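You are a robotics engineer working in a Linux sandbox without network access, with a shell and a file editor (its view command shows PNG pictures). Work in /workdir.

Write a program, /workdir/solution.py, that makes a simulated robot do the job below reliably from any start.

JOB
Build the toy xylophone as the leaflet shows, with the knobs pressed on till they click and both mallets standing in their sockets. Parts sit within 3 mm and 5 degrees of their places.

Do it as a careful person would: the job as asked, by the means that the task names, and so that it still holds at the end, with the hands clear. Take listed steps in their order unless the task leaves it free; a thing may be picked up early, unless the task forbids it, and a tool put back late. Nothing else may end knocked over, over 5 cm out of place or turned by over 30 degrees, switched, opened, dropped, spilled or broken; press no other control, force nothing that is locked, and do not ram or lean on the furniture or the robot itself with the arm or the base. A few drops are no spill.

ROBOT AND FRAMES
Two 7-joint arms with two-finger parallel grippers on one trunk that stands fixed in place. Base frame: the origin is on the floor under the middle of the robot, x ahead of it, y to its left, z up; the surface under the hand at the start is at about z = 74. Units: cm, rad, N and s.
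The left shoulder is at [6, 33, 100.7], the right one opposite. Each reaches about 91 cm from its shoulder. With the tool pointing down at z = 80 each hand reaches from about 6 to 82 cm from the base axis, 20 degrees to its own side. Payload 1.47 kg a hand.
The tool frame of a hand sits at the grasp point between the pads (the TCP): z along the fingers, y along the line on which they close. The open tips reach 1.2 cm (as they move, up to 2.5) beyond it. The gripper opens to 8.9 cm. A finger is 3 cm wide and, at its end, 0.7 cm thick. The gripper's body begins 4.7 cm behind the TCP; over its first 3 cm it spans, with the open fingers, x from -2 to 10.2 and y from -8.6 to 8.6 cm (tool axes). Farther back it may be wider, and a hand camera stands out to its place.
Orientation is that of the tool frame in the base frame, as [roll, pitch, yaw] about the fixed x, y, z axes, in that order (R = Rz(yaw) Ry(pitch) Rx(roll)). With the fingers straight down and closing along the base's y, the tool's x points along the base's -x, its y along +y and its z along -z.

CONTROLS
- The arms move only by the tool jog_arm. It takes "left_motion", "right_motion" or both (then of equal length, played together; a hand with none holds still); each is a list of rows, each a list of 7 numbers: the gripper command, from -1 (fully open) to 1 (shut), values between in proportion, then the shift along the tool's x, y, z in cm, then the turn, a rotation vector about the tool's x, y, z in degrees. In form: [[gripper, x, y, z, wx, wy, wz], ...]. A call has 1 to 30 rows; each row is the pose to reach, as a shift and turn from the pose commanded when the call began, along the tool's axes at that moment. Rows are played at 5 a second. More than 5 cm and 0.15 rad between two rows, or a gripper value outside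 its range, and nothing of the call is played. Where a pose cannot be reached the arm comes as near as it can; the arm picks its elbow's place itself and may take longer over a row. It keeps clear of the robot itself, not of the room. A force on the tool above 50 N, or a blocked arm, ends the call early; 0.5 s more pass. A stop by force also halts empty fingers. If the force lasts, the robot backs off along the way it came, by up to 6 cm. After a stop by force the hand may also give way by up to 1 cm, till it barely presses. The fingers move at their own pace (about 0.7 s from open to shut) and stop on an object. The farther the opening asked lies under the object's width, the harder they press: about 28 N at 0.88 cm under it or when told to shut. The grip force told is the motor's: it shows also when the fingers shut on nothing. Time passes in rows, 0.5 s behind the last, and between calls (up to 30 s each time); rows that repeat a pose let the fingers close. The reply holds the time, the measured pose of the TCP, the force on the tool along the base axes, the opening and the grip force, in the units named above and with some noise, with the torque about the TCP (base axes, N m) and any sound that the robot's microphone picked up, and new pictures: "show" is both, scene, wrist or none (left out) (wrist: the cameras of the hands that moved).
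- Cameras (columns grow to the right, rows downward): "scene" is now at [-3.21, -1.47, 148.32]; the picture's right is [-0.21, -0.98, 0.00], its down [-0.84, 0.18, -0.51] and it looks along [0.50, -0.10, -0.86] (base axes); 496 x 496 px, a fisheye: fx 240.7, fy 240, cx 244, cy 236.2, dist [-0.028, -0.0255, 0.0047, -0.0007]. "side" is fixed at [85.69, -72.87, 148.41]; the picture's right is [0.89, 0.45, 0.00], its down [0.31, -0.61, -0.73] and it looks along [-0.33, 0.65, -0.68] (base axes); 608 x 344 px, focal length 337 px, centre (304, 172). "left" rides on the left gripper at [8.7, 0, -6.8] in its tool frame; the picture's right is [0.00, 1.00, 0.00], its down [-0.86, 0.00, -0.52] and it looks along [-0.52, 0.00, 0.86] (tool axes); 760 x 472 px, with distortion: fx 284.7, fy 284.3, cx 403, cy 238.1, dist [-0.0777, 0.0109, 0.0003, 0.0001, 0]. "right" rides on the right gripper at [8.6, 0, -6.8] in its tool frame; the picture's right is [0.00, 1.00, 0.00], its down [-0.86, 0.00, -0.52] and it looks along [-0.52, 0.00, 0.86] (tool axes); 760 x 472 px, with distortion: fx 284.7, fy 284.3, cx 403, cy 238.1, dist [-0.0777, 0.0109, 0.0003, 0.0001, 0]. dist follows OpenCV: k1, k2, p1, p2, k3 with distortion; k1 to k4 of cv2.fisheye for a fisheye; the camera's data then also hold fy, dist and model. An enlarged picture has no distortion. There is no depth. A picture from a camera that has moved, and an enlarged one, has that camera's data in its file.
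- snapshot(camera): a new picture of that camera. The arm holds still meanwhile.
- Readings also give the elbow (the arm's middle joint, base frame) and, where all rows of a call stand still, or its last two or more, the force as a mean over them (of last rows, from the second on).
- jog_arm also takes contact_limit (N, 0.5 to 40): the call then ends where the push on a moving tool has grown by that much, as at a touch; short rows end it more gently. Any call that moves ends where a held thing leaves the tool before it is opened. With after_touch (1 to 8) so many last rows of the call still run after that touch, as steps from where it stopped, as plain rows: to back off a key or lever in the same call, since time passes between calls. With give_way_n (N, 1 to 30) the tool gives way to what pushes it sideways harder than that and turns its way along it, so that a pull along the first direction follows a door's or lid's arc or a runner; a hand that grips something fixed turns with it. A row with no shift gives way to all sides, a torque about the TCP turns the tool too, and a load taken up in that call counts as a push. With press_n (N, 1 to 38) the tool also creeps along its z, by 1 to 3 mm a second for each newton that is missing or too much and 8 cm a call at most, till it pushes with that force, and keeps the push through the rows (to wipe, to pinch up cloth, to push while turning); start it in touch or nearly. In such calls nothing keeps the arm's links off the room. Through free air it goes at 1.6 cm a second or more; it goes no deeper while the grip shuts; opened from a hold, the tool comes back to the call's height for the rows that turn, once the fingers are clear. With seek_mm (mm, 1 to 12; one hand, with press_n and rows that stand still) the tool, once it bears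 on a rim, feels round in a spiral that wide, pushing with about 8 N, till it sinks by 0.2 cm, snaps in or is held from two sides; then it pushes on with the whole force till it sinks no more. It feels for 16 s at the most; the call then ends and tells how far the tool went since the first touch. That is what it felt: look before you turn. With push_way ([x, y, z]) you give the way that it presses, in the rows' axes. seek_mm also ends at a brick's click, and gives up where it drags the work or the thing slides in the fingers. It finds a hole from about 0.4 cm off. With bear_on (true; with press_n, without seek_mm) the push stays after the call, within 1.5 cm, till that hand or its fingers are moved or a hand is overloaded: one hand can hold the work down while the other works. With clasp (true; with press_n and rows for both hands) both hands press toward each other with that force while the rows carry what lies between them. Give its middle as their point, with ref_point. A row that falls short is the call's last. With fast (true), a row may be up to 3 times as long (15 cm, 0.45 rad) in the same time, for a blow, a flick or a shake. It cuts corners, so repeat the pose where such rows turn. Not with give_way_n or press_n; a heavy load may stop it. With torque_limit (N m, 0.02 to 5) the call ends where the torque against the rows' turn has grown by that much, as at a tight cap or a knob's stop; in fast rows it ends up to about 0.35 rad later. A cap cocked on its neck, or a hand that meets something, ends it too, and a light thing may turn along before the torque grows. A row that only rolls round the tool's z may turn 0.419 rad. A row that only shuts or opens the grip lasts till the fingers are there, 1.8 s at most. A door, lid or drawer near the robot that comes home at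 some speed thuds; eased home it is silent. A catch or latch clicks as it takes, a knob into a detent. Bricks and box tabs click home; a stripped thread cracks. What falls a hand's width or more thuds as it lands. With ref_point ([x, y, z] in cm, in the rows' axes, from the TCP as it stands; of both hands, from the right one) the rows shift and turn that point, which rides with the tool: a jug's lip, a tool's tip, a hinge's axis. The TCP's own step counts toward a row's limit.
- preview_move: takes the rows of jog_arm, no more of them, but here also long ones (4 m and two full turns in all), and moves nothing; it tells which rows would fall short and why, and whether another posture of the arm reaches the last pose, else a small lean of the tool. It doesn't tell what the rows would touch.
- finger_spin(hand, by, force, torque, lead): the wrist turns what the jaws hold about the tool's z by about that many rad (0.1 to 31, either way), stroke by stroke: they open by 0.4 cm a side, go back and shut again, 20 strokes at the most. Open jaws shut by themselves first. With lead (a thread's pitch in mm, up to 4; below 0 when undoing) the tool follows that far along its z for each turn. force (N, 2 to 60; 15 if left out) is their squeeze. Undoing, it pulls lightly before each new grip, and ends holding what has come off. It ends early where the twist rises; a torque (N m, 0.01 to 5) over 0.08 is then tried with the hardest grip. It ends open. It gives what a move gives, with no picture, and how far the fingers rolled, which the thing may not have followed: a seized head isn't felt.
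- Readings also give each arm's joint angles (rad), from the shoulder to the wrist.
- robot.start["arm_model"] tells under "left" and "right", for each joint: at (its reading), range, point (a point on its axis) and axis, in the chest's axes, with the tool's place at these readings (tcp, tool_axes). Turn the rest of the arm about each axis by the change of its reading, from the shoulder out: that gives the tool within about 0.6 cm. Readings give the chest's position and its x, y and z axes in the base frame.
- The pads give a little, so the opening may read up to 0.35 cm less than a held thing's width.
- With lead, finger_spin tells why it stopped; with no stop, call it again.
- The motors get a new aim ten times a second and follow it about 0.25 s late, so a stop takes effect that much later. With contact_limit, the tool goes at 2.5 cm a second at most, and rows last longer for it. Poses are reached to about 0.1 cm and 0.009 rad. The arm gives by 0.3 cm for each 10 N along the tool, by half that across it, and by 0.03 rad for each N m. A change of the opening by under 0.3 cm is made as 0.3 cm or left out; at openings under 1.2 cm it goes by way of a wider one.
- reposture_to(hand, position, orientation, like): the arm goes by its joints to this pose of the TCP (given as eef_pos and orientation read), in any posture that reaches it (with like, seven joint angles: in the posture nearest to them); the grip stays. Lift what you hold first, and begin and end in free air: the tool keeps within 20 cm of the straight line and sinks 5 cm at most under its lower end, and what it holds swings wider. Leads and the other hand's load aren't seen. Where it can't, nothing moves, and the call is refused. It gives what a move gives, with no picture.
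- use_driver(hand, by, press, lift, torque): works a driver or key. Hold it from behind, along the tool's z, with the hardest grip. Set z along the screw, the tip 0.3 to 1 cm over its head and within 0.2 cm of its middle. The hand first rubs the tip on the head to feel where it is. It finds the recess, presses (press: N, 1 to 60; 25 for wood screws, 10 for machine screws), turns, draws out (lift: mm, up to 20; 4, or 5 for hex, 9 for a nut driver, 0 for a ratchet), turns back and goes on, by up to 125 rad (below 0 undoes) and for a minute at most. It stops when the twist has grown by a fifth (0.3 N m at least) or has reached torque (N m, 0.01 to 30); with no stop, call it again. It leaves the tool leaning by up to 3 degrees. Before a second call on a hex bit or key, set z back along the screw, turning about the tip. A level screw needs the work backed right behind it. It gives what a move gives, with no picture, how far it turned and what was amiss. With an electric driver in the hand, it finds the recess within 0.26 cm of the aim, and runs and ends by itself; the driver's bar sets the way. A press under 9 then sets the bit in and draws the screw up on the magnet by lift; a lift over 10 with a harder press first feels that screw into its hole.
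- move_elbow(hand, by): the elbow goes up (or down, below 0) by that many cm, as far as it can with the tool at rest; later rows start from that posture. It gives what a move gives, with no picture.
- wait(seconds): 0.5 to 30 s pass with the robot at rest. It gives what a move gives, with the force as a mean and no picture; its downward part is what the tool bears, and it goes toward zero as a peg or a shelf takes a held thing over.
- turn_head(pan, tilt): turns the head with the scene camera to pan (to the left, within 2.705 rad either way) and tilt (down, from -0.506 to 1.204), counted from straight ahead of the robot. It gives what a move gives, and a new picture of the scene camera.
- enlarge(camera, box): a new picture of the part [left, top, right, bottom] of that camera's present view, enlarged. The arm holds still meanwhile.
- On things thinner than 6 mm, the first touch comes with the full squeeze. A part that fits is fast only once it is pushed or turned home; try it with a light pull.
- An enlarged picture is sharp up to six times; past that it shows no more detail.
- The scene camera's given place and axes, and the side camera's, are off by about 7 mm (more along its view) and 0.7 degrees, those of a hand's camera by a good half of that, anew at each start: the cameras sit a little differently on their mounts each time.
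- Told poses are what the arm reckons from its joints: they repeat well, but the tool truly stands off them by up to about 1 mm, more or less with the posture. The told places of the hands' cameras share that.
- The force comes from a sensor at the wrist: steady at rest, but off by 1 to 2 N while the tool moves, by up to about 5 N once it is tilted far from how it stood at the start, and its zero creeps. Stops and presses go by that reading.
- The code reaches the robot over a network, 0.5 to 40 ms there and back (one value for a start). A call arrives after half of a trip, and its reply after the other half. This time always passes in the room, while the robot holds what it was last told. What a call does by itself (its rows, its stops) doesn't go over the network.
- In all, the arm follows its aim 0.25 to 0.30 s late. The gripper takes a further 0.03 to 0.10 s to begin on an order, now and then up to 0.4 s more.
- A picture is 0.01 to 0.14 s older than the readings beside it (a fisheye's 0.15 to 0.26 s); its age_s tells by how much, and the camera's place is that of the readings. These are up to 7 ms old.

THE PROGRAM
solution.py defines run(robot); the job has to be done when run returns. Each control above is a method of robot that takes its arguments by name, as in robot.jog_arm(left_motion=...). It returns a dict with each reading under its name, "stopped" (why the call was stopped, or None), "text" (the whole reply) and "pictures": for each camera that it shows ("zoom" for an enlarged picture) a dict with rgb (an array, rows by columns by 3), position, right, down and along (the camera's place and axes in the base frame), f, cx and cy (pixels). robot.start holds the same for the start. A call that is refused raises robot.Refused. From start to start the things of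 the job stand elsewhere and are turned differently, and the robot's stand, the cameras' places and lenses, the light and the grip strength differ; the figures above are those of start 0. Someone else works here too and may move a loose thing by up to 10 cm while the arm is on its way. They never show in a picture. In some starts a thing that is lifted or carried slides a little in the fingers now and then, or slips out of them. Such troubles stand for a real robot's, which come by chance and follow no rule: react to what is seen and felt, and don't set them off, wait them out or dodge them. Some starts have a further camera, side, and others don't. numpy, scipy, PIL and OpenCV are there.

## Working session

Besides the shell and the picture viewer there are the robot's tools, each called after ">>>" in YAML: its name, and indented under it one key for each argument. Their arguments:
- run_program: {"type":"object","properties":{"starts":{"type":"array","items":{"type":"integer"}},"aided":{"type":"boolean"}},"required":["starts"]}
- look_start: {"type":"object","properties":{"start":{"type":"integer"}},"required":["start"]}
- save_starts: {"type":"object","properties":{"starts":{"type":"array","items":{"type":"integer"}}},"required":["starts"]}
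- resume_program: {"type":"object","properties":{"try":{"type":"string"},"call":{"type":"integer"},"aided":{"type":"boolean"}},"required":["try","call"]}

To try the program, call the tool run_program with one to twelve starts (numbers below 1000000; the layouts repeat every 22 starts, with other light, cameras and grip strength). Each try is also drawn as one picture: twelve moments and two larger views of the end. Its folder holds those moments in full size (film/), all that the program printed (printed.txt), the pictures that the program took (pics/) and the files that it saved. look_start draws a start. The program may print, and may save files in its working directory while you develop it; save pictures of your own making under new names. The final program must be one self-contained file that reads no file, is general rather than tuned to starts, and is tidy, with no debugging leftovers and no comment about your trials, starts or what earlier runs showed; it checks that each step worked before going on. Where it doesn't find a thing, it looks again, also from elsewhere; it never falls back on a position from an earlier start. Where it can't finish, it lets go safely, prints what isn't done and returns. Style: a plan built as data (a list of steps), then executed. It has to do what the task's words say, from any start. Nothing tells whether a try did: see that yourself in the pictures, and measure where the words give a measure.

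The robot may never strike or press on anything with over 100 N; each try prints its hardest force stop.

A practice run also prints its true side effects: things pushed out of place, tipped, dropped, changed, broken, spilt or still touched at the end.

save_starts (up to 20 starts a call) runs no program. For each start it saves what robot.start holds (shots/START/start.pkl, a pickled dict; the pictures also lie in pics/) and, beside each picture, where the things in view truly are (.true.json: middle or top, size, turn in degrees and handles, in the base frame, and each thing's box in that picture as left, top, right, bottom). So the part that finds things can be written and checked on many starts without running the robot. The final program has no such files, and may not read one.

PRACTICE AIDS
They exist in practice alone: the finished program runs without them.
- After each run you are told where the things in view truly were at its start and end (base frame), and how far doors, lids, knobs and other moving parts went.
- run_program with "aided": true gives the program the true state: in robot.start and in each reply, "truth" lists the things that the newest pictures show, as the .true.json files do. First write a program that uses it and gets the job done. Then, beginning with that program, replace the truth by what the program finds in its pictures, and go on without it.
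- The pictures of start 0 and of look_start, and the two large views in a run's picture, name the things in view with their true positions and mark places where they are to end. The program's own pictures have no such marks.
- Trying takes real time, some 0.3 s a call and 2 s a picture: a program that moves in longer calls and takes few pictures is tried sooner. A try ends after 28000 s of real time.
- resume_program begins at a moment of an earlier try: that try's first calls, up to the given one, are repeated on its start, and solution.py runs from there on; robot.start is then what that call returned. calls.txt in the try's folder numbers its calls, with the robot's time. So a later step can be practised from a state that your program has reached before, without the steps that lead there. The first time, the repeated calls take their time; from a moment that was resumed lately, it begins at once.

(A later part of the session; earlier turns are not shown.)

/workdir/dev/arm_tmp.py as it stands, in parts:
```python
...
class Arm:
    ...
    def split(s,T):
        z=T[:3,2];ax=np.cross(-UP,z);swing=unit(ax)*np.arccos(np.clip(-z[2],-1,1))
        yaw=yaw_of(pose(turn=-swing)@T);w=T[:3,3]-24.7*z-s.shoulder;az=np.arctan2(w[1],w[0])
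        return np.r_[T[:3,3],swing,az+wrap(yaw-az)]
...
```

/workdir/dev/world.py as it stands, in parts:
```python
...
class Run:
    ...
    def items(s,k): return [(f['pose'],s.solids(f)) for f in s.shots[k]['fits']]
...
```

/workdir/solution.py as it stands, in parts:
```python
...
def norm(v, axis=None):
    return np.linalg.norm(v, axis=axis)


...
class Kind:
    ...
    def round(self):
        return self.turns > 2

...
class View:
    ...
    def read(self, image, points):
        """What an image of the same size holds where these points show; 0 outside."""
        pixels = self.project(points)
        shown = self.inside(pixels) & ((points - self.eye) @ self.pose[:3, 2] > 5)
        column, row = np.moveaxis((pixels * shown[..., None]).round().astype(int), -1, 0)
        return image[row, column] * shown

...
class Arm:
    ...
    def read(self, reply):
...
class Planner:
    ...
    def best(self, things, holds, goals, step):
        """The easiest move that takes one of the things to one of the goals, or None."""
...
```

>>> run_program:
  starts: [164,165,166,167,168,169,170,171,172,173,174,175]

```text
start 164: the program ran to its end; ended at 952 s after 507 calls; force stops 0; side effects: none; picture: runs/030_start164/film.png
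truly, at the start (base frame, cm): xylophone base middle [47.1, 7.0, 77.2], turned -156.0 degrees; brown rail middle [68.9, 21.5, 75.5], turned -91.0 degrees; brown rail middle [69.5, -8.1, 75.5], turned -93.0 degrees; red bar middle [36.4, 26.5, 74.5], turned -84.0 degrees; orange bar middle [42.2, -25.7, 74.5], turned -97.0 degrees; yellow bar middle [53.4, 27.9, 74.5], turned 107.0 degrees; green bar middle [81.5, 39.5, 74.5], turned 148.0 degrees; teal bar middle [56.9, -36.4, 74.5], turned 114.0 degrees; blue bar middle [86.3, -27.1, 74.5], turned 153.0 degrees; purple bar middle [36.7, 38.9, 74.5], turned -28.0 degrees; pink bar middle [46.6, -15.6, 74.5], turned -93.0 degrees; white keeper strip middle [73.7, 24.7, 74.5], turned -90.0 degrees; white keeper strip middle [73.3, -9.7, 74.5], turned -89.0 degrees; mallet middle [70.3, -30.9, 82.0], turned 83.0 degrees; mallet middle [75.9, -31.6, 82.0], turned 83.0 degrees; black knob middle [51.2, 48.0, 74.8], turned -103.0 degrees
truly, at the end (base frame, cm): xylophone base middle [47.1, 7.0, 77.2], turned -156.0 degrees; brown rail middle [47.2, 10.9, 77.1], turned 28.0 degrees; brown rail middle [50.1, 4.6, 77.1], turned 20.0 degrees; red bar middle [57.7, 11.8, 77.4], turned -156.0 degrees; orange bar middle [55.1, 10.6, 77.4], turned 24.0 degrees; yellow bar middle [52.5, 9.4, 77.4], turned 24.0 degrees; green bar middle [49.9, 8.3, 77.4], turned 24.0 degrees; teal bar middle [47.4, 7.2, 77.4], turned -156.0 degrees; blue bar middle [44.9, 6.0, 77.4], turned 24.0 degrees; purple bar middle [42.3, 4.9, 77.4], turned -156.0 degrees; pink bar middle [39.7, 3.8, 77.4], turned -156.0 degrees; white keeper strip middle [47.3, 10.9, 79.0], turned 28.0 degrees; white keeper strip middle [50.1, 4.6, 79.0], turned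 20.0 degrees; mallet middle [34.6, -0.7, 83.1], turned 111.0 degrees; mallet middle [32.9, 3.0, 83.1], turned 175.0 degrees; black knob middle [35.9, 4.9, 80.4], turned 58.0 degrees
The xylophone is built.

start 165: the program ran to its end; ended at 762 s after 430 calls; force stops 0; side effects: none; picture: runs/030_start165/film.png
truly, at the start (base frame, cm): xylophone base middle [51.2, 7.3, 77.2], turned -96.0 degrees; brown rail middle [69.0, 23.5, 75.5], turned -90.0 degrees; brown rail middle [70.8, -8.6, 75.5], turned -95.0 degrees; red bar middle [51.1, 34.1, 74.5], turned -85.0 degrees; orange bar middle [50.7, -25.6, 74.5], turned -97.0 degrees; yellow bar middle [46.1, 49.7, 74.5], turned 154.0 degrees; green bar middle [48.8, 27.5, 74.5], turned -88.0 degrees; teal bar middle [50.2, -31.6, 74.5], turned 100.0 degrees; blue bar middle [61.6, -18.8, 74.5], turned 90.0 degrees; purple bar middle [68.3, 46.7, 74.5], turned 6.0 degrees; pink bar middle [65.5, -26.9, 74.5], turned 108.0 degrees; white keeper strip middle [74.9, 21.0, 74.5], turned -88.0 degrees; white keeper strip middle [75.9, -11.2, 74.5], turned 88.0 degrees; mallet middle [74.3, -30.2, 82.0], turned 88.0 degrees; mallet middle [79.9, -30.3, 82.0], turned 88.0 degrees; black knob middle [64.3, 19.2, 74.8], turned 40.0 degrees
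truly, at the end (base frame, cm): xylophone base middle [51.2, 7.2, 77.2], turned -96.0 degrees; brown rail middle [54.8, 8.5, 77.1], turned -99.0 degrees; brown rail middle [48.0, 9.3, 77.1], turned -92.0 degrees; red bar middle [52.4, 18.6, 77.4], turned -96.0 degrees; orange bar middle [52.0, 15.8, 77.4], turned -95.0 degrees; yellow bar middle [51.8, 13.0, 77.4], turned 84.0 degrees; green bar middle [51.5, 10.3, 77.4], turned -96.0 degrees; teal bar middle [51.3, 7.6, 77.4], turned 84.0 degrees; blue bar middle [51.0, 4.8, 77.4], turned 84.0 degrees; purple bar middle [50.7, 2.0, 77.4], turned -96.0 degrees; pink bar middle [50.4, -0.9, 77.4], turned 84.0 degrees; white keeper strip middle [54.8, 8.6, 79.0], turned 80.0 degrees; white keeper strip middle [47.9, 9.2, 79.0], turned -92.0 degrees; mallet middle [51.8, -7.4, 83.1], turned 50.0 degrees; mallet middle [47.9, -7.1, 83.1], turned 91.0 degrees; black knob middle [57.0, 21.2, 80.4], turned -71.0 degrees
The xylophone is built.

start 166: the program ran to its end; ended at 779 s after 430 calls; force stops 0; side effects: none; picture: runs/030_start166/film.png
truly, at the start (base frame, cm): xylophone base middle [44.6, -5.0, 77.2], turned 143.0 degrees; brown rail middle [65.4, 11.9, 75.5], turned -92.0 degrees; brown rail middle [70.8, -16.4, 75.5], turned -89.0 degrees; red bar middle [87.6, 30.5, 74.5], turned 37.0 degrees; orange bar middle [83.5, -35.7, 74.5], turned 57.0 degrees; yellow bar middle [62.7, 44.2, 74.5], turned 109.0 degrees; green bar middle [39.7, 38.8, 74.5], turned -16.0 degrees; teal bar middle [54.8, -43.1, 74.5], turned -76.0 degrees; blue bar middle [54.5, -24.1, 74.5], turned -82.0 degrees; purple bar middle [42.6, 23.5, 74.5], turned -155.0 degrees; pink bar middle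 [39.1, -24.5, 74.5], turned -81.0 degrees; white keeper strip middle [71.7, 13.4, 74.5], turned -79.0 degrees; white keeper strip middle [74.0, -18.5, 74.5], turned -90.0 degrees; mallet middle [67.4, -38.3, 82.0], turned 98.0 degrees; mallet middle [73.0, -37.5, 82.0], turned 98.0 degrees; black knob middle [64.5, 30.3, 74.8], turned 143.0 degrees
truly, at the end (base frame, cm): xylophone base middle [44.6, -5.0, 77.2], turned 143.0 degrees; brown rail middle [48.1, -3.2, 77.1], turned -33.0 degrees; brown rail middle [44.0, -8.7, 77.1], turned 139.0 degrees; red bar middle [53.9, -11.8, 77.4], turned -37.0 degrees; orange bar middle [51.6, -10.2, 77.4], turned 143.0 degrees; yellow bar middle [49.4, -8.5, 77.4], turned -36.0 degrees; green bar middle [47.2, -6.8, 77.4], turned 143.0 degrees; teal bar middle [45.0, -5.2, 77.4], turned -37.0 degrees; blue bar middle [42.7, -3.5, 77.4], turned -37.0 degrees; purple bar middle [40.5, -1.7, 77.4], turned 143.0 degrees; pink bar middle [38.3, -0.1, 77.4], turned -37.0 degrees; white keeper strip middle [48.1, -3.2, 79.0], turned -33.0 degrees; white keeper strip middle [43.9, -8.8, 79.0], turned -41.0 degrees; mallet middle [31.9, 2.3, 83.1], turned -152.0 degrees; mallet middle [34.3, 5.5, 83.1], turned 92.0 degrees; black knob middle [34.2, -0.4, 80.4], turned -20.0 degrees
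The xylophone is built.

start 167: the program ran to its end; ended at 753 s after 421 calls; force stops 0; side effects: none; picture: runs/030_start167/film.png
truly, at the start (base frame, cm): xylophone base middle [57.1, 8.3, 77.2], turned -91.0 degrees; brown rail middle [68.3, 24.6, 75.5], turned -96.0 degrees; brown rail middle [68.9, -8.0, 75.5], turned -98.0 degrees; red bar middle [53.9, 34.2, 74.5], turned -95.0 degrees; orange bar middle [44.9, -22.4, 74.5], turned -18.0 degrees; yellow bar middle [59.5, 52.6, 74.5], turned 146.0 degrees; green bar middle [53.9, 29.2, 74.5], turned -89.0 degrees; teal bar middle [65.7, -30.9, 74.5], turned 58.0 degrees; blue bar middle [57.1, -14.0, 74.5], turned -81.0 degrees; purple bar middle [58.8, 40.6, 74.5], turned -73.0 degrees; pink bar middle [58.5, -22.8, 74.5], turned -88.0 degrees; white keeper strip middle [75.0, 24.1, 74.5], turned -96.0 degrees; white keeper strip middle [74.6, -10.8, 74.5], turned -91.0 degrees; mallet middle [82.3, -25.5, 82.0], turned 66.0 degrees; mallet middle [87.4, -27.8, 82.0], turned 66.0 degrees; black knob middle [69.2, 42.2, 74.8], turned -4.0 degrees
truly, at the end (base frame, cm): xylophone base middle [57.2, 8.2, 77.2], turned -91.0 degrees; brown rail middle [60.7, 9.9, 77.1], turned 85.0 degrees; brown rail middle [53.7, 10.0, 77.1], turned -87.0 degrees; red bar middle [57.4, 19.8, 77.4], turned -91.0 degrees; orange bar middle [57.3, 17.0, 77.4], turned 89.0 degrees; yellow bar middle [57.3, 14.1, 77.4], turned 89.0 degrees; green bar middle [57.2, 11.3, 77.4], turned -92.0 degrees; teal bar middle [57.2, 8.5, 77.4], turned 89.0 degrees; blue bar middle [57.1, 5.7, 77.4], turned -92.0 degrees; purple bar middle [57.0, 2.9, 77.4], turned -92.0 degrees; pink bar middle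 [56.9, 0.1, 77.4], turned -91.0 degrees; white keeper strip middle [60.6, 9.9, 79.0], turned 85.0 degrees; white keeper strip middle [53.8, 10.0, 79.0], turned 93.0 degrees; mallet middle [59.0, -6.5, 83.1], turned 22.0 degrees; mallet middle [54.7, -6.4, 83.1], turned 75.0 degrees; black knob middle [54.3, -2.8, 80.4], turned 172.0 degrees
The xylophone is built.

start 168: the program ran to its end; ended at 759 s after 425 calls; force stops 0; side effects: none; picture: runs/030_start168/film.png
truly, at the start (base frame, cm): xylophone base middle [53.8, -4.1, 77.2], turned -92.0 degrees; brown rail middle [67.0, 11.0, 75.5], turned -89.0 degrees; brown rail middle [65.8, -18.6, 75.5], turned -94.0 degrees; red bar middle [53.8, 24.4, 74.5], turned -84.0 degrees; orange bar middle [41.0, -32.6, 74.5], turned -13.0 degrees; yellow bar middle [52.9, 40.5, 74.5], turned 179.0 degrees; green bar middle [46.5, 16.6, 74.5], turned -86.0 degrees; teal bar middle [79.8, -46.1, 74.5], turned 55.0 degrees; blue bar middle [56.3, -24.6, 74.5], turned -100.0 degrees; purple bar middle [66.1, 42.4, 74.5], turned -68.0 degrees; pink bar middle [54.9, -33.8, 74.5], turned -80.0 degrees; white keeper strip middle [72.8, 16.2, 74.5], turned -93.0 degrees; white keeper strip middle [70.7, -19.5, 74.5], turned -94.0 degrees; mallet middle [60.9, -42.9, 82.0], turned 107.0 degrees; mallet middle [66.2, -41.2, 82.0], turned 107.0 degrees; black knob middle [65.6, 31.7, 74.8], turned -82.0 degrees
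truly, at the end (base frame, cm): xylophone base middle [53.8, -4.1, 77.2], turned -92.0 degrees; brown rail middle [57.3, -2.5, 77.1], turned -96.0 degrees; brown rail middle [50.4, -2.2, 77.1], turned -88.0 degrees; red bar middle [54.2, 7.5, 77.4], turned -93.0 degrees; orange bar middle [54.1, 4.6, 77.4], turned -92.0 degrees; yellow bar middle [54.0, 1.8, 77.4], turned 88.0 degrees; green bar middle [53.9, -0.9, 77.4], turned -92.0 degrees; teal bar middle [53.8, -3.7, 77.4], turned 87.0 degrees; blue bar middle [53.7, -6.5, 77.4], turned -92.0 degrees; purple bar middle [53.6, -9.3, 77.4], turned -93.0 degrees; pink bar middle [53.5, -12.1, 77.4], turned -92.0 degrees; white keeper strip middle [50.4, -2.2, 79.0], turned 92.0 degrees; white keeper strip middle [57.3, -2.5, 79.0], turned -96.0 degrees; mallet middle [55.4, -19.0, 83.1], turned 146.0 degrees; mallet middle [51.3, -18.5, 83.1], turned -158.0 degrees; black knob middle [50.0, 10.6, 80.4], turned -33.0 degrees
The xylophone is built.

start 169: the program ran to its end; ended at 1023 s after 537 calls; force stops 0; side effects: none; picture: runs/030_start169/film.png
truly, at the start (base frame, cm): xylophone base middle [46.6, -4.1, 77.2], turned -149.0 degrees; brown rail middle [77.4, 10.9, 75.5], turned 92.0 degrees; brown rail middle [68.5, -4.1, 75.5], turned -88.0 degrees; red bar middle [63.8, 18.3, 74.5], turned -121.0 degrees; orange bar middle [50.6, -32.6, 74.5], turned -91.0 degrees; yellow bar middle [70.2, 33.2, 74.5], turned -102.0 degrees; green bar middle [53.1, 43.7, 74.5], turned 75.0 degrees; teal bar middle [35.5, -38.5, 74.5], turned -91.0 degrees; blue bar middle [54.1, -22.7, 74.5], turned -94.0 degrees; purple bar middle [41.5, 24.2, 74.5], turned 73.0 degrees; pink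 bar middle [82.0, -44.2, 74.5], turned -148.0 degrees; white keeper strip middle [73.8, 13.0, 74.5], turned -90.0 degrees; white keeper strip middle [74.6, -18.5, 74.5], turned -91.0 degrees; mallet middle [68.7, -42.0, 82.0], turned 62.0 degrees; mallet middle [73.6, -44.6, 82.0], turned 62.0 degrees; black knob middle [88.3, 41.4, 74.8], turned 127.0 degrees
truly, at the end (base frame, cm): xylophone base middle [46.6, -4.2, 77.2], turned -149.0 degrees; brown rail middle [46.3, -0.3, 77.1], turned -146.0 degrees; brown rail middle [49.8, -6.3, 77.1], turned -153.0 degrees; red bar middle [56.5, 1.7, 77.4], turned -150.0 degrees; orange bar middle [54.1, 0.3, 77.4], turned 31.0 degrees; yellow bar middle [51.7, -1.2, 77.4], turned -149.0 degrees; green bar middle [49.3, -2.6, 77.4], turned 30.0 degrees; teal bar middle [46.9, -4.0, 77.4], turned 31.0 degrees; blue bar middle [44.4, -5.5, 77.4], turned 31.0 degrees; purple bar middle [42.1, -6.8, 77.4], turned 31.0 degrees; pink bar middle [39.7, -8.3, 77.4], turned -149.0 degrees; white keeper strip middle [46.3, -0.3, 79.0], turned -145.0 degrees; white keeper strip middle [49.8, -6.2, 79.0], turned 27.0 degrees; mallet middle [35.2, -13.3, 83.1], turned 57.0 degrees; mallet middle [32.9, -9.8, 83.1], turned -177.0 degrees; black knob middle [35.7, -7.6, 80.4], turned 121.0 degrees
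Setback: the rail is not in the fingers as it should be.
Setback: the fingers did not get hold of the yellow bar.
The xylophone is built.

start 170: the program ran to its end; ended at 1114 s after 568 calls; force stops 0; side effects: none; picture: runs/030_start170/film.png
truly, at the start (base frame, cm): xylophone base middle [57.5, -2.5, 77.2], turned -97.0 degrees; brown rail middle [69.3, 17.9, 75.5], turned -89.0 degrees; brown rail middle [70.7, -16.8, 75.5], turned -90.0 degrees; red bar middle [40.0, 18.6, 74.5], turned 96.0 degrees; orange bar middle [51.4, -32.3, 74.5], turned 178.0 degrees; yellow bar middle [50.3, 40.6, 74.5], turned -60.0 degrees; green bar middle [56.9, 19.8, 74.5], turned -74.0 degrees; teal bar middle [81.5, -40.9, 74.5], turned 5.0 degrees; blue bar middle [62.6, -26.9, 74.5], turned -95.0 degrees; purple bar middle [64.4, 32.1, 74.5], turned -173.0 degrees; pink bar middle [71.9, -46.1, 74.5], turned 90.0 degrees; white keeper strip middle [74.9, 14.3, 74.5], turned -93.0 degrees; white keeper strip middle [75.0, -19.3, 74.5], turned -87.0 degrees; mallet middle [70.0, -40.3, 82.0], turned 95.0 degrees; mallet middle [75.6, -39.8, 82.0], turned 95.0 degrees; black knob middle [88.8, 37.1, 74.8], turned 100.0 degrees
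truly, at the end (base frame, cm): xylophone base middle [57.6, -2.5, 77.2], turned -97.0 degrees; brown rail middle [54.3, -0.4, 77.1], turned 87.0 degrees; brown rail middle [61.2, -1.3, 77.1], turned -101.0 degrees; red bar middle [59.0, 8.9, 77.4], turned 83.0 degrees; orange bar middle [58.6, 6.1, 77.4], turned 83.0 degrees; yellow bar middle [58.2, 3.3, 77.4], turned -97.0 degrees; green bar middle [58.0, 0.5, 77.4], turned -97.0 degrees; teal bar middle [57.6, -2.2, 77.4], turned 83.0 degrees; blue bar middle [57.3, -5.0, 77.4], turned -97.0 degrees; purple bar middle [56.9, -7.8, 77.4], turned -97.0 degrees; pink bar middle [56.6, -10.5, 77.4], turned 83.0 degrees; white keeper strip middle [54.4, -0.4, 79.0], turned 87.0 degrees; white keeper strip middle [61.3, -1.3, 79.0], turned 79.0 degrees; mallet middle [57.9, -17.4, 83.1], turned 65.0 degrees; mallet middle [54.0, -16.9, 83.1], turned 105.0 degrees; black knob middle [58.8, -13.9, 80.4], turned 24.0 degrees
Setback: the fingers did not get hold of the rail.
Setback: the left arm was stopped: stopped in row 5 (left hand): the held thing left the tool; the commanded pose is now the measured one.
Setback: the fingers did not get hold of the yellow bar.
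The xylophone is built.

start 171: the program ran to its end; ended at 759 s after 422 calls; force stops 0; side effects: none; picture: runs/030_start171/film.png
truly, at the start (base frame, cm): xylophone base middle [50.3, -3.0, 77.2], turned -83.0 degrees; brown rail middle [70.2, 14.1, 75.5], turned -87.0 degrees; brown rail middle [68.4, -20.9, 75.5], turned -91.0 degrees; red bar middle [56.5, 23.7, 74.5], turned -91.0 degrees; orange bar middle [50.9, -35.8, 74.5], turned -105.0 degrees; yellow bar middle [47.0, 33.5, 74.5], turned 15.0 degrees; green bar middle [45.2, 18.5, 74.5], turned -83.0 degrees; teal bar middle [47.5, -45.8, 74.5], turned -68.0 degrees; blue bar middle [51.9, -25.5, 74.5], turned 88.0 degrees; purple bar middle [60.1, 33.0, 74.5], turned -138.0 degrees; pink bar middle [79.6, -38.9, 74.5], turned -26.0 degrees; white keeper strip middle [74.5, 14.0, 74.5], turned -91.0 degrees; white keeper strip middle [73.1, -16.4, 74.5], turned -85.0 degrees; mallet middle [64.3, -42.9, 82.0], turned 104.0 degrees; mallet middle [69.8, -41.6, 82.0], turned 104.0 degrees; black knob middle [72.9, 39.0, 74.8], turned -176.0 degrees
truly, at the end (base frame, cm): xylophone base middle [50.3, -3.0, 77.2], turned -83.0 degrees; brown rail middle [46.7, -1.7, 77.1], turned 101.0 degrees; brown rail middle [53.6, -0.9, 77.1], turned -87.0 degrees; red bar middle [48.9, 8.5, 77.4], turned -82.0 degrees; orange bar middle [49.2, 5.7, 77.4], turned -83.0 degrees; yellow bar middle [49.6, 2.9, 77.4], turned 97.0 degrees; green bar middle [50.0, 0.1, 77.4], turned -83.0 degrees; teal bar middle [50.4, -2.7, 77.4], turned -83.0 degrees; blue bar middle [50.7, -5.4, 77.4], turned 97.0 degrees; purple bar middle [51.1, -8.3, 77.4], turned -83.0 degrees;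 pink bar middle [51.3, -11.0, 77.4], turned -83.0 degrees; white keeper strip middle [46.7, -1.7, 79.0], turned 101.0 degrees; white keeper strip middle [53.5, -0.9, 79.0], turned 93.0 degrees; mallet middle [50.3, -17.7, 83.1], turned -167.0 degrees; mallet middle [54.3, -17.4, 83.1], turned 21.0 degrees; black knob middle [49.1, -14.3, 80.4], turned 102.0 degrees
The xylophone is built.

start 172: the program ran to its end; ended at 934 s after 488 calls; force stops 0; side effects: none; picture: runs/030_start172/film.png
truly, at the start (base frame, cm): xylophone base middle [49.1, -11.7, 77.2], turned -176.0 degrees; brown rail middle [69.3, 12.4, 75.5], turned -84.0 degrees; brown rail middle [69.2, -18.5, 75.5], turned -92.0 degrees; red bar middle [51.9, 27.5, 74.5], turned -76.0 degrees; orange bar middle [42.2, -38.4, 74.5], turned -125.0 degrees; yellow bar middle [49.5, 40.3, 74.5], turned 79.0 degrees; green bar middle [54.1, 4.4, 74.5], turned -128.0 degrees; teal bar middle [45.3, -48.4, 74.5], turned -93.0 degrees; blue bar middle [86.2, -34.6, 74.5], turned 148.0 degrees; purple bar middle [69.5, 35.3, 74.5], turned 99.0 degrees; pink bar middle [54.5, -27.2, 74.5], turned 72.0 degrees; white keeper strip middle [76.4, 12.6, 74.5], turned -94.0 degrees; white keeper strip middle [74.6, -18.9, 74.5], turned -92.0 degrees; mallet middle [63.2, -38.3, 82.0], turned 75.0 degrees; mallet middle [68.6, -39.7, 82.0], turned 75.0 degrees; black knob middle [65.0, 45.4, 74.8], turned 96.0 degrees
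truly, at the end (base frame, cm): xylophone base middle [49.1, -11.7, 77.2], turned -176.0 degrees; brown rail middle [50.6, -8.2, 77.1], turned 8.0 degrees; brown rail middle [51.1, -15.1, 77.1], turned 0.0 degrees; red bar middle [60.6, -10.9, 77.4], turned -177.0 degrees; orange bar middle [57.7, -11.2, 77.4], turned 4.0 degrees; yellow bar middle [55.0, -11.3, 77.4], turned 4.0 degrees; green bar middle [52.2, -11.6, 77.4], turned -176.0 degrees; teal bar middle [49.4, -11.7, 77.4], turned 4.0 degrees; blue bar middle [46.7, -11.9, 77.4], turned 3.0 degrees; purple bar middle [43.8, -12.1, 77.4], turned 4.0 degrees; pink bar middle [41.0, -12.3, 77.4], turned -176.0 degrees; white keeper strip middle [50.6, -8.1, 79.0], turned 8.0 degrees; white keeper strip middle [51.0, -15.0, 79.0], turned 0.0 degrees; mallet middle [34.7, -14.8, 83.1], turned 81.0 degrees; mallet middle [34.2, -10.5, 83.1], turned -177.0 degrees; black knob middle [37.9, -9.9, 80.4], turned 10.0 degrees
Setback: the fingers did not get hold of the yellow bar.
The xylophone is built.

start 173: the program ran to its end; ended at 847 s after 458 calls; force stops 0; side effects: none; picture: runs/030_start173/film.png
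truly, at the start (base frame, cm): xylophone base middle [44.3, -4.3, 77.2], turned 60.0 degrees; brown rail middle [68.7, 11.3, 75.5], turned -88.0 degrees; brown rail middle [66.6, -20.1, 75.5], turned -90.0 degrees; red bar middle [55.9, 44.6, 74.5], turned 124.0 degrees; orange bar middle [42.8, -31.1, 74.5], turned -162.0 degrees; yellow bar middle [58.9, 29.1, 74.5], turned 172.0 degrees; green bar middle [59.4, 17.6, 74.5], turned -90.0 degrees; teal bar middle [58.0, -41.2, 74.5], turned -139.0 degrees; blue bar middle [78.1, -51.0, 74.5], turned -56.0 degrees; purple bar middle [43.3, 24.7, 74.5], turned 76.0 degrees; pink bar middle [60.1, -28.9, 74.5], turned -38.0 degrees; white keeper strip middle [75.0, 12.6, 74.5], turned 84.0 degrees; white keeper strip middle [72.2, -18.6, 74.5], turned -101.0 degrees; mallet middle [71.2, -39.2, 82.0], turned 92.0 degrees; mallet middle [76.8, -39.0, 82.0], turned 92.0 degrees; black knob middle [67.7, 38.5, 74.8], turned -143.0 degrees
truly, at the end (base frame, cm): xylophone base middle [44.3, -4.3, 77.2], turned 60.0 degrees; brown rail middle [40.4, -4.0, 77.1], turned -124.0 degrees; brown rail middle [46.4, -7.5, 77.1], turned -116.0 degrees; red bar middle [38.6, -14.3, 77.4], turned 60.0 degrees; orange bar middle [40.0, -11.8, 77.4], turned -120.0 degrees; yellow bar middle [41.3, -9.4, 77.4], turned 61.0 degrees; green bar middle [42.7, -7.1, 77.4], turned -120.0 degrees; teal bar middle [44.2, -4.5, 77.4], turned -120.0 degrees; blue bar middle [45.5, -2.1, 77.4], turned -120.0 degrees; purple bar middle [46.9, 0.3, 77.4], turned 60.0 degrees; pink bar middle [48.3, 2.8, 77.4], turned -120.0 degrees; white keeper strip middle [40.4, -4.1, 79.0], turned -124.0 degrees; white keeper strip middle [46.5,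 -7.5, 79.0], turned -116.0 degrees; mallet middle [53.3, 7.7, 83.1], turned 150.0 degrees; mallet middle [50.0, 9.6, 83.1], turned 81.0 degrees; black knob middle [52.0, 4.0, 80.4], turned 119.0 degrees
Setback: the fingers did not get hold of the blue bar.
The xylophone is built.

start 174: the program ran to its end; ended at 851 s after 488 calls; force stops 0; side effects: none; picture: runs/030_start174/film.png
truly, at the start (base frame, cm): xylophone base middle [46.2, -8.0, 77.2], turned -59.0 degrees; brown rail middle [67.9, 14.0, 75.5], turned -95.0 degrees; brown rail middle [65.8, -15.2, 75.5], turned -79.0 degrees; red bar middle [35.1, 18.8, 74.5], turned 153.0 degrees; orange bar middle [51.4, -40.2, 74.5], turned -87.0 degrees; yellow bar middle [62.3, 42.7, 74.5], turned -142.0 degrees; green bar middle [49.3, 26.0, 74.5], turned -59.0 degrees; teal bar middle [47.8, -50.8, 74.5], turned 97.0 degrees; blue bar middle [62.4, -46.4, 74.5], turned 175.0 degrees; purple bar middle [90.7, 19.7, 74.5], turned 27.0 degrees; pink bar middle [55.7, -33.9, 74.5], turned 111.0 degrees; white keeper strip middle [74.0, 10.7, 74.5], turned -88.0 degrees; white keeper strip middle [73.7, -27.5, 74.5], turned -95.0 degrees; mallet middle [68.2, -49.9, 82.0], turned 107.0 degrees; mallet middle [73.6, -48.2, 82.0], turned 107.0 degrees; black knob middle [49.0, 34.3, 74.8], turned 16.0 degrees
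truly, at the end (base frame, cm): xylophone base middle [46.2, -8.0, 77.2], turned -59.0 degrees; brown rail middle [42.4, -8.4, 77.1], turned -55.0 degrees; brown rail middle [48.3, -4.8, 77.1], turned -63.0 degrees; red bar middle [40.3, 1.8, 77.4], turned 122.0 degrees; orange bar middle [41.7, -0.7, 77.4], turned -59.0 degrees; yellow bar middle [43.2, -3.1, 77.4], turned 122.0 degrees; green bar middle [44.7, -5.4, 77.4], turned -59.0 degrees; teal bar middle [46.1, -7.8, 77.4], turned 121.0 degrees; blue bar middle [47.5, -10.3, 77.4], turned -59.0 degrees; purple bar middle [49.0, -12.6, 77.4], turned 121.0 degrees; pink bar middle [50.4, -15.0, 77.4], turned 121.0 degrees; white keeper strip middle [42.4, -8.4, 79.0], turned 125.0 degrees; white keeper strip middle [48.3, -4.8, 79.0], turned -63.0 degrees; mallet middle [52.3, -21.7, 83.1], turned 143.0 degrees; mallet middle [55.7, -19.6, 83.1], turned 150.0 degrees; black knob middle [42.3, 6.6, 80.4], turned -40.0 degrees
The xylophone is built.

start 175: the program ran to its end; ended at 858 s after 474 calls; force stops 0; side effects: none; picture: runs/030_start175/film.png
truly, at the start (base frame, cm): xylophone base middle [43.4, -4.7, 77.2], turned 2.0 degrees; brown rail middle [67.6, 5.7, 75.5], turned -89.0 degrees; brown rail middle [68.0, -25.0, 75.5], turned -87.0 degrees; red bar middle [35.8, 17.1, 74.5], turned -76.0 degrees; orange bar middle [51.4, -40.7, 74.5], turned -82.0 degrees; yellow bar middle [63.6, 39.9, 74.5], turned 145.0 degrees; green bar middle [53.8, 14.8, 74.5], turned 62.0 degrees; teal bar middle [58.0, -45.9, 74.5], turned -88.0 degrees; blue bar middle [61.8, -52.4, 74.5], turned -97.0 degrees; purple bar middle [43.3, 37.7, 74.5], turned 47.0 degrees; pink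 bar middle [50.9, -23.1, 74.5], turned 66.0 degrees; white keeper strip middle [72.1, 9.1, 74.5], turned -86.0 degrees; white keeper strip middle [73.7, -23.6, 74.5], turned -92.0 degrees; mallet middle [73.8, -46.5, 82.0], turned 112.0 degrees; mallet middle [79.0, -44.3, 82.0], turned 112.0 degrees; black knob middle [60.1, 23.2, 74.8], turned 33.0 degrees
truly, at the end (base frame, cm): xylophone base middle [43.4, -4.7, 77.2], turned 3.0 degrees; brown rail middle [41.6, -1.4, 77.1], turned -1.0 degrees; brown rail middle [41.9, -8.3, 77.1], turned -173.0 degrees; red bar middle [31.9, -5.3, 77.4], turned -177.0 degrees; orange bar middle [34.8, -5.1, 77.4], turned 2.0 degrees; yellow bar middle [37.6, -5.0, 77.4], turned 3.0 degrees; green bar middle [40.4, -4.9, 77.4], turned 2.0 degrees; teal bar middle [43.1, -4.8, 77.4], turned 2.0 degrees; blue bar middle [45.9, -4.6, 77.4], turned 3.0 degrees; purple bar middle [48.7, -4.5, 77.4], turned 3.0 degrees; pink bar middle [51.5, -4.4, 77.4], turned -177.0 degrees; white keeper strip middle [41.6, -1.4, 79.0], turned 179.0 degrees; white keeper strip middle [41.8, -8.3, 79.0], turned -173.0 degrees; mallet middle [58.4, -6.0, 83.1], turned 144.0 degrees; mallet middle [58.1, -2.2, 83.1], turned -137.0 degrees; black knob middle [54.4, -1.7, 80.4], turned -10.0 degrees
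The xylophone is built.
```

```bash
cd /workdir; cmp solution.py dev/final_v2.py && echo same; ls runs/030_start170 runs/030_start170/film; head -5 runs/030_start170/calls.txt | cut -c1-300; for d in runs/030_start*; do echo $d $(grep -ciE "snap|click" $d/calls.txt) $(grep -ci thud $d/calls.txt); done; cat dev/measure.py | head -40
```

```text
same
runs/030_start170:
calls.txt
film
film.png
pics
printed.txt
solution.py

runs/030_start170/film:
00_0s.png
01_40s.png
02_82s.png
03_124s.png
04_201s.png
05_280s.png
06_366s.png
07_501s.png
08_690s.png
09_851s.png
10_994s.png
11_1114s.png
1 3.7 s reposture_to
2 7.0 s reposture_to
3 7.9 s jog_arm
4 10.9 s jog_arm
5 11.9 s jog_arm
runs/030_start164 0 0
runs/030_start165 0 0
runs/030_start166 0 0
runs/030_start167 0 0
runs/030_start168 0 0
runs/030_start169 0 0
runs/030_start170 0 0
runs/030_start171 0 0
runs/030_start172 0 0
runs/030_start173 0 0
runs/030_start174 0 0
runs/030_start175 0 0
import pickle,sys
exec(open('src/00_head.py').read()+open('src/10_solid.py').read()+'PIXEL_MIDDLE=0.0\n'+open('src/30_view.py').read()+open('src/35_match.py').read())
sys.path.insert(0,'dev');from mont import mont
np.set_printoptions(precision=3,suppress=True,linewidth=200)
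G=dict(bz=.3,bx0=-16.7,bx1=16.7,bw0=7.05,bw1=4.4,br=1.2,bh=1.55,px0=-14.55,px1=11.15,py0=4.4,py1=2.6,pr=.28,ph=6.5,pc=.5,pt=.11,sx=14.8,sy=2.,sr=.95,sh=4.15,
 rl=13.85,rb=11.9,rw=.7,rh=2.9,rm=1.15,fw=.5,fh=1.3,pp=2.8,pir=.2,pih=2.7,hx=12.85,hr=.35,kl=13.85,kw=.7,kh=1.,khx=12.85,khr=.35,
 bl=7.5,bw=1.2,bt=1.,bhx=4.14,bhr=.28,nr=.9,nh=1.7,nc=1.1,nt=.2,mr=1.1,msr=.3,hl=4.5,hw=2.6,hh=4.)
def models(g):
    class O:pass
    o=O();o.__dict__.update(g);g=o
    sl=(g.bw0-g.bw1)/(g.bx1-g.bx0);q=np.hypot(1,sl);pts=[]
    for x in(g.bx0+g.br,g.bx1-g.br):
        y=g.bw0-sl*(x-g.bx0)-g.br*q
        for sg in(-1,1):
            for a in np.arange(0,2*np.pi,np.pi/16)-sg*np.arctan(sl)*0:
                for r,z in((g.br-.05,g.bz),(g.br,g.bz+.05),(g.br,g.bh-.05),(g.br-.05,g.bh)): pts.append((x+r*np.cos(a),sg*y+r*np.sin(a),z))
    base=[Solid('wood',pts)]
    for sg in(-1,1):
        for x,y in((g.px0,g.py0),(g.px1,g.py1)): base.append(lathe('steel',x,sg*y,[(g.pr,g.bh),(g.pr,g.ph-g.pc),(g.pt,g.ph)]))
        base.append(lathe('wood',g.sx,sg*g.sy,[(g.sr,g.bh),(g.sr,g.sh)]))
    rail=[box('brown',(-g.rb,g.rb),(-g.rw,g.rw),(0,g.rm)),box('white',(-g.rb,g.rb),(-g.fw,g.fw),(g.rm,g.fh))]
    for sg in(-1,1): rail+=[box('brown',(sg*g.rb,sg*g.rl),(-g.rw,g.rw),(0,g.rh)),lathe('black',sg*g.hx,0,[(g.hr,g.rh-.01),(g.hr,g.rh+.003)])]
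    for k in range(8): rail.append(lathe('steel',(k-3.5)*g.pp,0,[(g.pir,g.fh),(g.pir,g.pih-.35),(.08,g.pih)],12))
    keeper=[box('white',(-g.kl,g.kl),(-g.kw,g.kw),(0,g.kh))]+[lathe('black',sg*g.khx,0,[(g.khr,g.kh-.01),(g.khr,g.kh+.003)]) for sg in(-1,1)]
    bar=[box('red',(-g.bl,g.bl),(-g.bw,g.bw),(0,g.bt))]+[lathe('black',sg*g.bhx,0,[(g.bhr,g.bt-.01),(g.bhr,g.bt+.003)]) for sg in(-1,1)]
    knob=[lathe('black',0,0,[(g.nr,0)]+[(g.nt+(g.nr-g.nt)*np.cos(a),g.nc+(g.nh-g.nc)*np.sin(a)) for a in np.linspace(0,np.pi/2,6)])]
    mallet=[lathe('red',0,0,[(max(.01,g.mr*np.cos(a)),13.9+g.mr*np.sin(a)) for a in np.linspace(-np.pi/2,np.pi/2,15)]),lathe('wood',0,0,[(g.msr,0),(g.msr,13)])]
    holder=[box('brown',(-g.hl,g.hl),(-g.hw,g.hw),(0,g.hh))]
    return dict(base=base,rail=rail,keeper=keeper,bar=bar,knob=knob,mallet=mallet,holder=holder)
parts=[('base',45.3,-2.7,-156),('rail',69.1,14.4,-94),('keeper',74.4,13.1,-89),('bar',40.5,18.9,4),('knob',59.9,18,0),('rail',70.7,-19.7,-91),('keeper',75.8,-19,-93),('mallet',67.4,-39.3,0),('mallet',72.9,-38.7,0),('holder',70.1,-39,6)]
Ts=[upright(x,y,74+.5*(k=='mallet'),a*DEG) for k,x,y,a in parts]
log=pickle.load(open('runs/006_start0/log.pkl','rb'))
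mount={'left':pose([0.326,-0.007,-0.61],np.radians([0.026,-0.116,-0.185])),'right':pose([-.34,-.08,-.16],np.radians([.11,-.3,0]))}
NOM=np.eye(4);NOM[:3,:3]=Rotation.from_euler('y',-31.1,degrees=True).as_matrix()@np.array([[0,-1,0],[1,0,0],[0,0,1.]]);NOM[:3,3]=8.65,0,-6.75
hand=[box('hand',(-1.9,1.9),(s*4.2,s*7),(-3.5,1.5)) for s in(-1,1)]+[box('hand',(-2.2,2.2),(s*3,s*9),(-7,-2.2)) for s in(-1,1)]+[box('hand',(-2,4.3),(-6,6),(-8,-4.9))]
views=[];grp=[];gi=-1
for tag,h,p in log:
    if 'dist' in p: gain=table_gain(p['rgb']);gi+=1
    v=View(p,gain,mount[h]);v.hand=h;v.g=gi;v.own=[(v.told@inv(NOM),hand)];v.zoom='dist' not in p;views.append(v)
G['kw']=.7;keys=list(G);ng=gi+1
```

View /workdir/runs/030_start170/film.png

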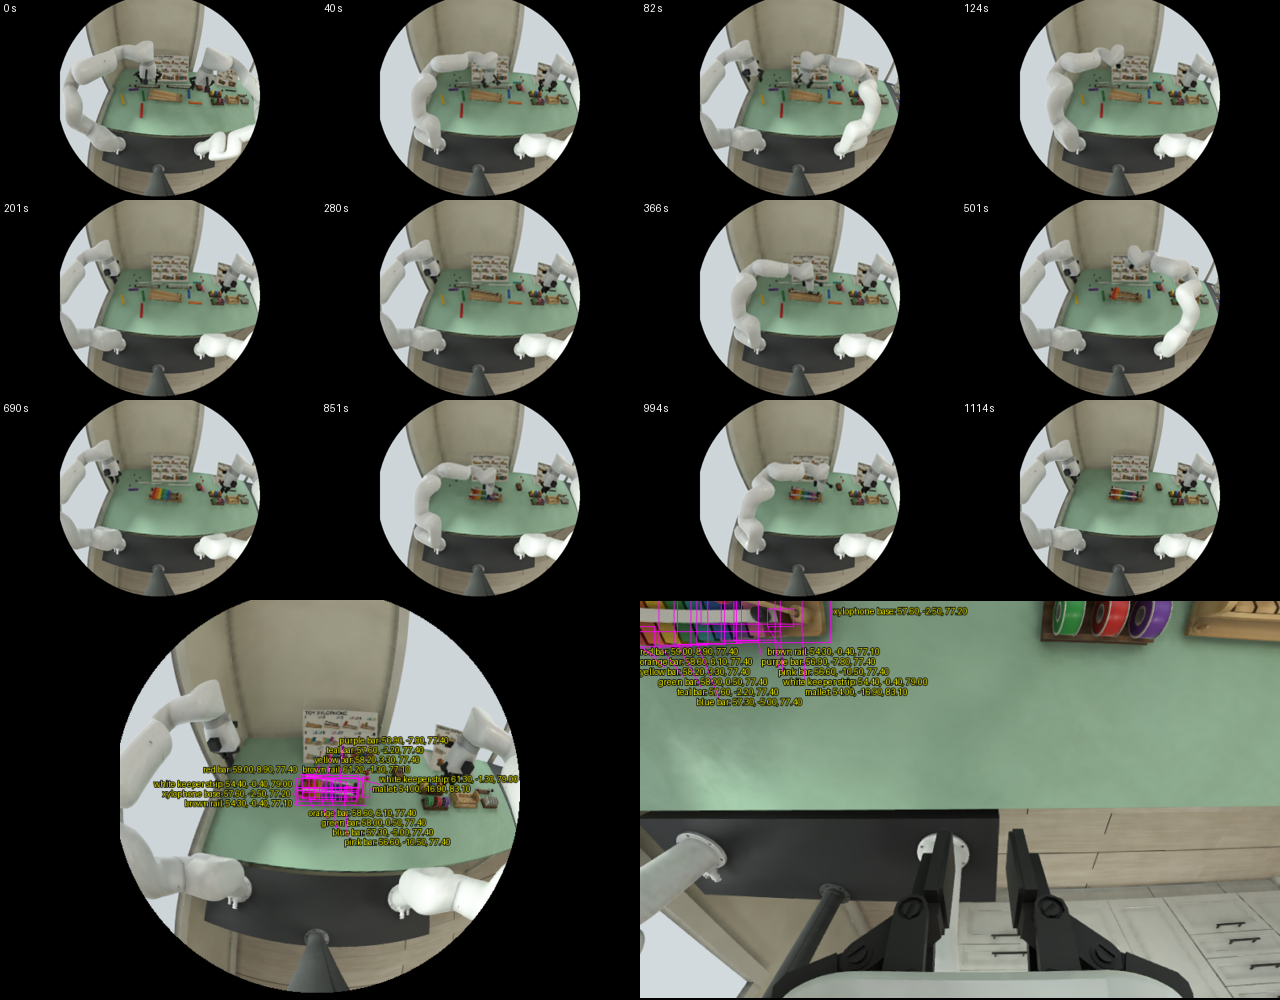

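```bash
cd /workdir && cat > dev/tol30.py <<'E'
import numpy as np
src=open('/workdir/solution.py').read(); ns={}; exec(src,ns)
PLAN=ns['PLAN']
# base x y yaw; rails x2; bars x8; keepers x2 (x y yaw); mallets x2, knob (x y)
D={
164:"47.1 7.0 -156|47.2 10.9 28|50.1 4.6 20|57.7 11.8 -156|55.1 10.6 24|52.5 9.4 24|49.9 8.3 24|47.4 7.2 -156|44.9 6.0 24|42.3 4.9 -156|39.7 3.8 -156|47.3 10.9 28|50.1 4.6 20|34.6 -0.7|32.9 3.0|35.9 4.9",
165:"51.2 7.2 -96|54.8 8.5 -99|48.0 9.3 -92|52.4 18.6 -96|52.0 15.8 -95|51.8 13.0 84|51.5 10.3 -96|51.3 7.6 84|51.0 4.8 84|50.7 2.0 -96|50.4 -0.9 84|54.8 8.6 80|47.9 9.2 -92|51.8 -7.4|47.9 -7.1|57.0 21.2",
166:"44.6 -5.0 143|48.1 -3.2 -33|44.0 -8.7 139|53.9 -11.8 -37|51.6 -10.2 143|49.4 -8.5 -36|47.2 -6.8 143|45.0 -5.2 -37|42.7 -3.5 -37|40.5 -1.7 143|38.3 -0.1 -37|48.1 -3.2 -33|43.9 -8.8 -41|31.9 2.3|34.3 5.5|34.2 -0.4",
167:"57.2 8.2 -91|60.7 9.9 85|53.7 10.0 -87|57.4 19.8 -91|57.3 17.0 89|57.3 14.1 89|57.2 11.3 -92|57.2 8.5 89|57.1 5.7 -92|57.0 2.9 -92|56.9 0.1 -91|60.6 9.9 85|53.8 10.0 93|59.0 -6.5|54.7 -6.4|54.3 -2.8",
168:"53.8 -4.1 -92|57.3 -2.5 -96|50.4 -2.2 -88|54.2 7.5 -93|54.1 4.6 -92|54.0 1.8 88|53.9 -0.9 -92|53.8 -3.7 87|53.7 -6.5 -92|53.6 -9.3 -93|53.5 -12.1 -92|50.4 -2.2 92|57.3 -2.5 -96|55.4 -19.0|51.3 -18.5|50.0 10.6",
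169:"46.6 -4.2 -149|46.3 -0.3 -146|49.8 -6.3 -153|56.5 1.7 -150|54.1 0.3 31|51.7 -1.2 -149|49.3 -2.6 30|46.9 -4.0 31|44.4 -5.5 31|42.1 -6.8 31|39.7 -8.3 -149|46.3 -0.3 -145|49.8 -6.2 27|35.2 -13.3|32.9 -9.8|35.7 -7.6",
170:"57.6 -2.5 -97|54.3 -0.4 87|61.2 -1.3 -101|59.0 8.9 83|58.6 6.1 83|58.2 3.3 -97|58.0 0.5 -97|57.6 -2.2 83|57.3 -5.0 -97|56.9 -7.8 -97|56.6 -10.5 83|54.4 -0.4 87|61.3 -1.3 79|57.9 -17.4|54.0 -16.9|58.8 -13.9",
171:"50.3 -3.0 -83|46.7 -1.7 101|53.6 -0.9 -87|48.9 8.5 -82|49.2 5.7 -83|49.6 2.9 97|50.0 0.1 -83|50.4 -2.7 -83|50.7 -5.4 97|51.1 -8.3 -83|51.3 -11.0 -83|46.7 -1.7 101|53.5 -0.9 93|50.3 -17.7|54.3 -17.4|49.1 -14.3",
172:"49.1 -11.7 -176|50.6 -8.2 8|51.1 -15.1 0|60.6 -10.9 -177|57.7 -11.2 4|55.0 -11.3 4|52.2 -11.6 -176|49.4 -11.7 4|46.7 -11.9 3|43.8 -12.1 4|41.0 -12.3 -176|50.6 -8.1 8|51.0 -15.0 0|34.7 -14.8|34.2 -10.5|37.9 -9.9",
173:"44.3 -4.3 60|40.4 -4.0 -124|46.4 -7.5 -116|38.6 -14.3 60|40.0 -11.8 -120|41.3 -9.4 61|42.7 -7.1 -120|44.2 -4.5 -120|45.5 -2.1 -120|46.9 0.3 60|48.3 2.8 -120|40.4 -4.1 -124|46.5 -7.5 -116|53.3 7.7|50.0 9.6|52.0 4.0",
174:"46.2 -8.0 -59|42.4 -8.4 -55|48.3 -4.8 -63|40.3 1.8 122|41.7 -0.7 -59|43.2 -3.1 122|44.7 -5.4 -59|46.1 -7.8 121|47.5 -10.3 -59|49.0 -12.6 121|50.4 -15.0 121|42.4 -8.4 125|48.3 -4.8 -63|52.3 -21.7|55.7 -19.6|42.3 6.6",
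175:"43.4 -4.7 3|41.6 -1.4 -1|41.9 -8.3 -173|31.9 -5.3 -177|34.8 -5.1 2|37.6 -5.0 3|40.4 -4.9 2|43.1 -4.8 2|45.9 -4.6 3|48.7 -4.5 3|51.5 -4.4 -177|41.6 -1.4 179|41.8 -8.3 -173|58.4 -6.0|58.1 -2.2|54.4 -1.7"}
idx=[0,0,1,2,3,4,5,6,7,8,9,9,11,11,10]
for n,s in D.items():
    v=[np.array(x.split(),float) for x in s.split('|')]; b=v[0]; best=None
    for dy in np.linspace(-.5,.5,21):
        B=ns['upright'](b[0],b[1],74,np.radians(b[2]+dy))
        e=[min(np.linalg.norm((B@T)[:2,3]-p[:2]) for T in PLAN[k].seats) for k,p in zip(idx,v[1:])]
        if best is None or np.sum(np.square(e[:12]))<best[0]: best=(np.sum(np.square(e[:12])),e,B)
    _,e,B=best
    a=[min(abs((np.degrees(ns['yaw_of'](B@T))-p[2]+45)%90-45) for T in PLAN[k].seats) for k,p in zip(idx[:12],v[1:13])]
    print(n,'strips mm %.1f'%(10*max(e[:12])),'deg %.1f'%max(a),'mallets mm',np.round(10*np.array(e[12:14]),1),'knob %.1f'%(10*e[14]))
E
python3 dev/tol30.py
python3 - <<'E'
import glob
from PIL import Image
ims=[]
for n in range(164,176):
    f=sorted((f for f in glob.glob(f'/workdir/runs/030_start{n}/pics/*.png') if not f.split('/')[-1].startswith('000')),key=lambda f:int(f.split('/')[-1].split('_')[0]))[-1]
    ims.append(Image.open(f).convert('RGB').crop((130,0,680,400)).resize((440,320)))
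S=Image.new('RGB',(440*4,320*3))
for k,i in enumerate(ims): S.paste(i,(k%4*440,k//4*320))
S.save('/workdir/dev/end30.png')
E
```

```text
164 strips mm 1.4 deg 0.2 mallets mm [1.7 1.9] knob 0.9
165 strips mm 1.2 deg 0.8 mallets mm [2.4 2.1] knob 0.2
166 strips mm 2.0 deg 0.7 mallets mm [3.1 3.1] knob 0.6
167 strips mm 1.4 deg 0.8 mallets mm [1.  2.1] knob 1.1
168 strips mm 1.1 deg 1.0 mallets mm [1.9 2.2] knob 0.6
169 strips mm 1.2 deg 0.8 mallets mm [2.5 2. ] knob 0.7
170 strips mm 1.3 deg 0.1 mallets mm [1.1 1.7] knob 0.7
171 strips mm 1.5 deg 0.9 mallets mm [2.3 2.2] knob 0.3
172 strips mm 1.2 deg 0.8 mallets mm [1.8 2.2] knob 0.6
173 strips mm 1.2 deg 0.7 mallets mm [2.3 2. ] knob 0.7
174 strips mm 1.6 deg 0.8 mallets mm [2.2 1.9] knob 1.2
175 strips mm 1.1 deg 0.7 mallets mm [2.2 2.2] knob 1.1
```

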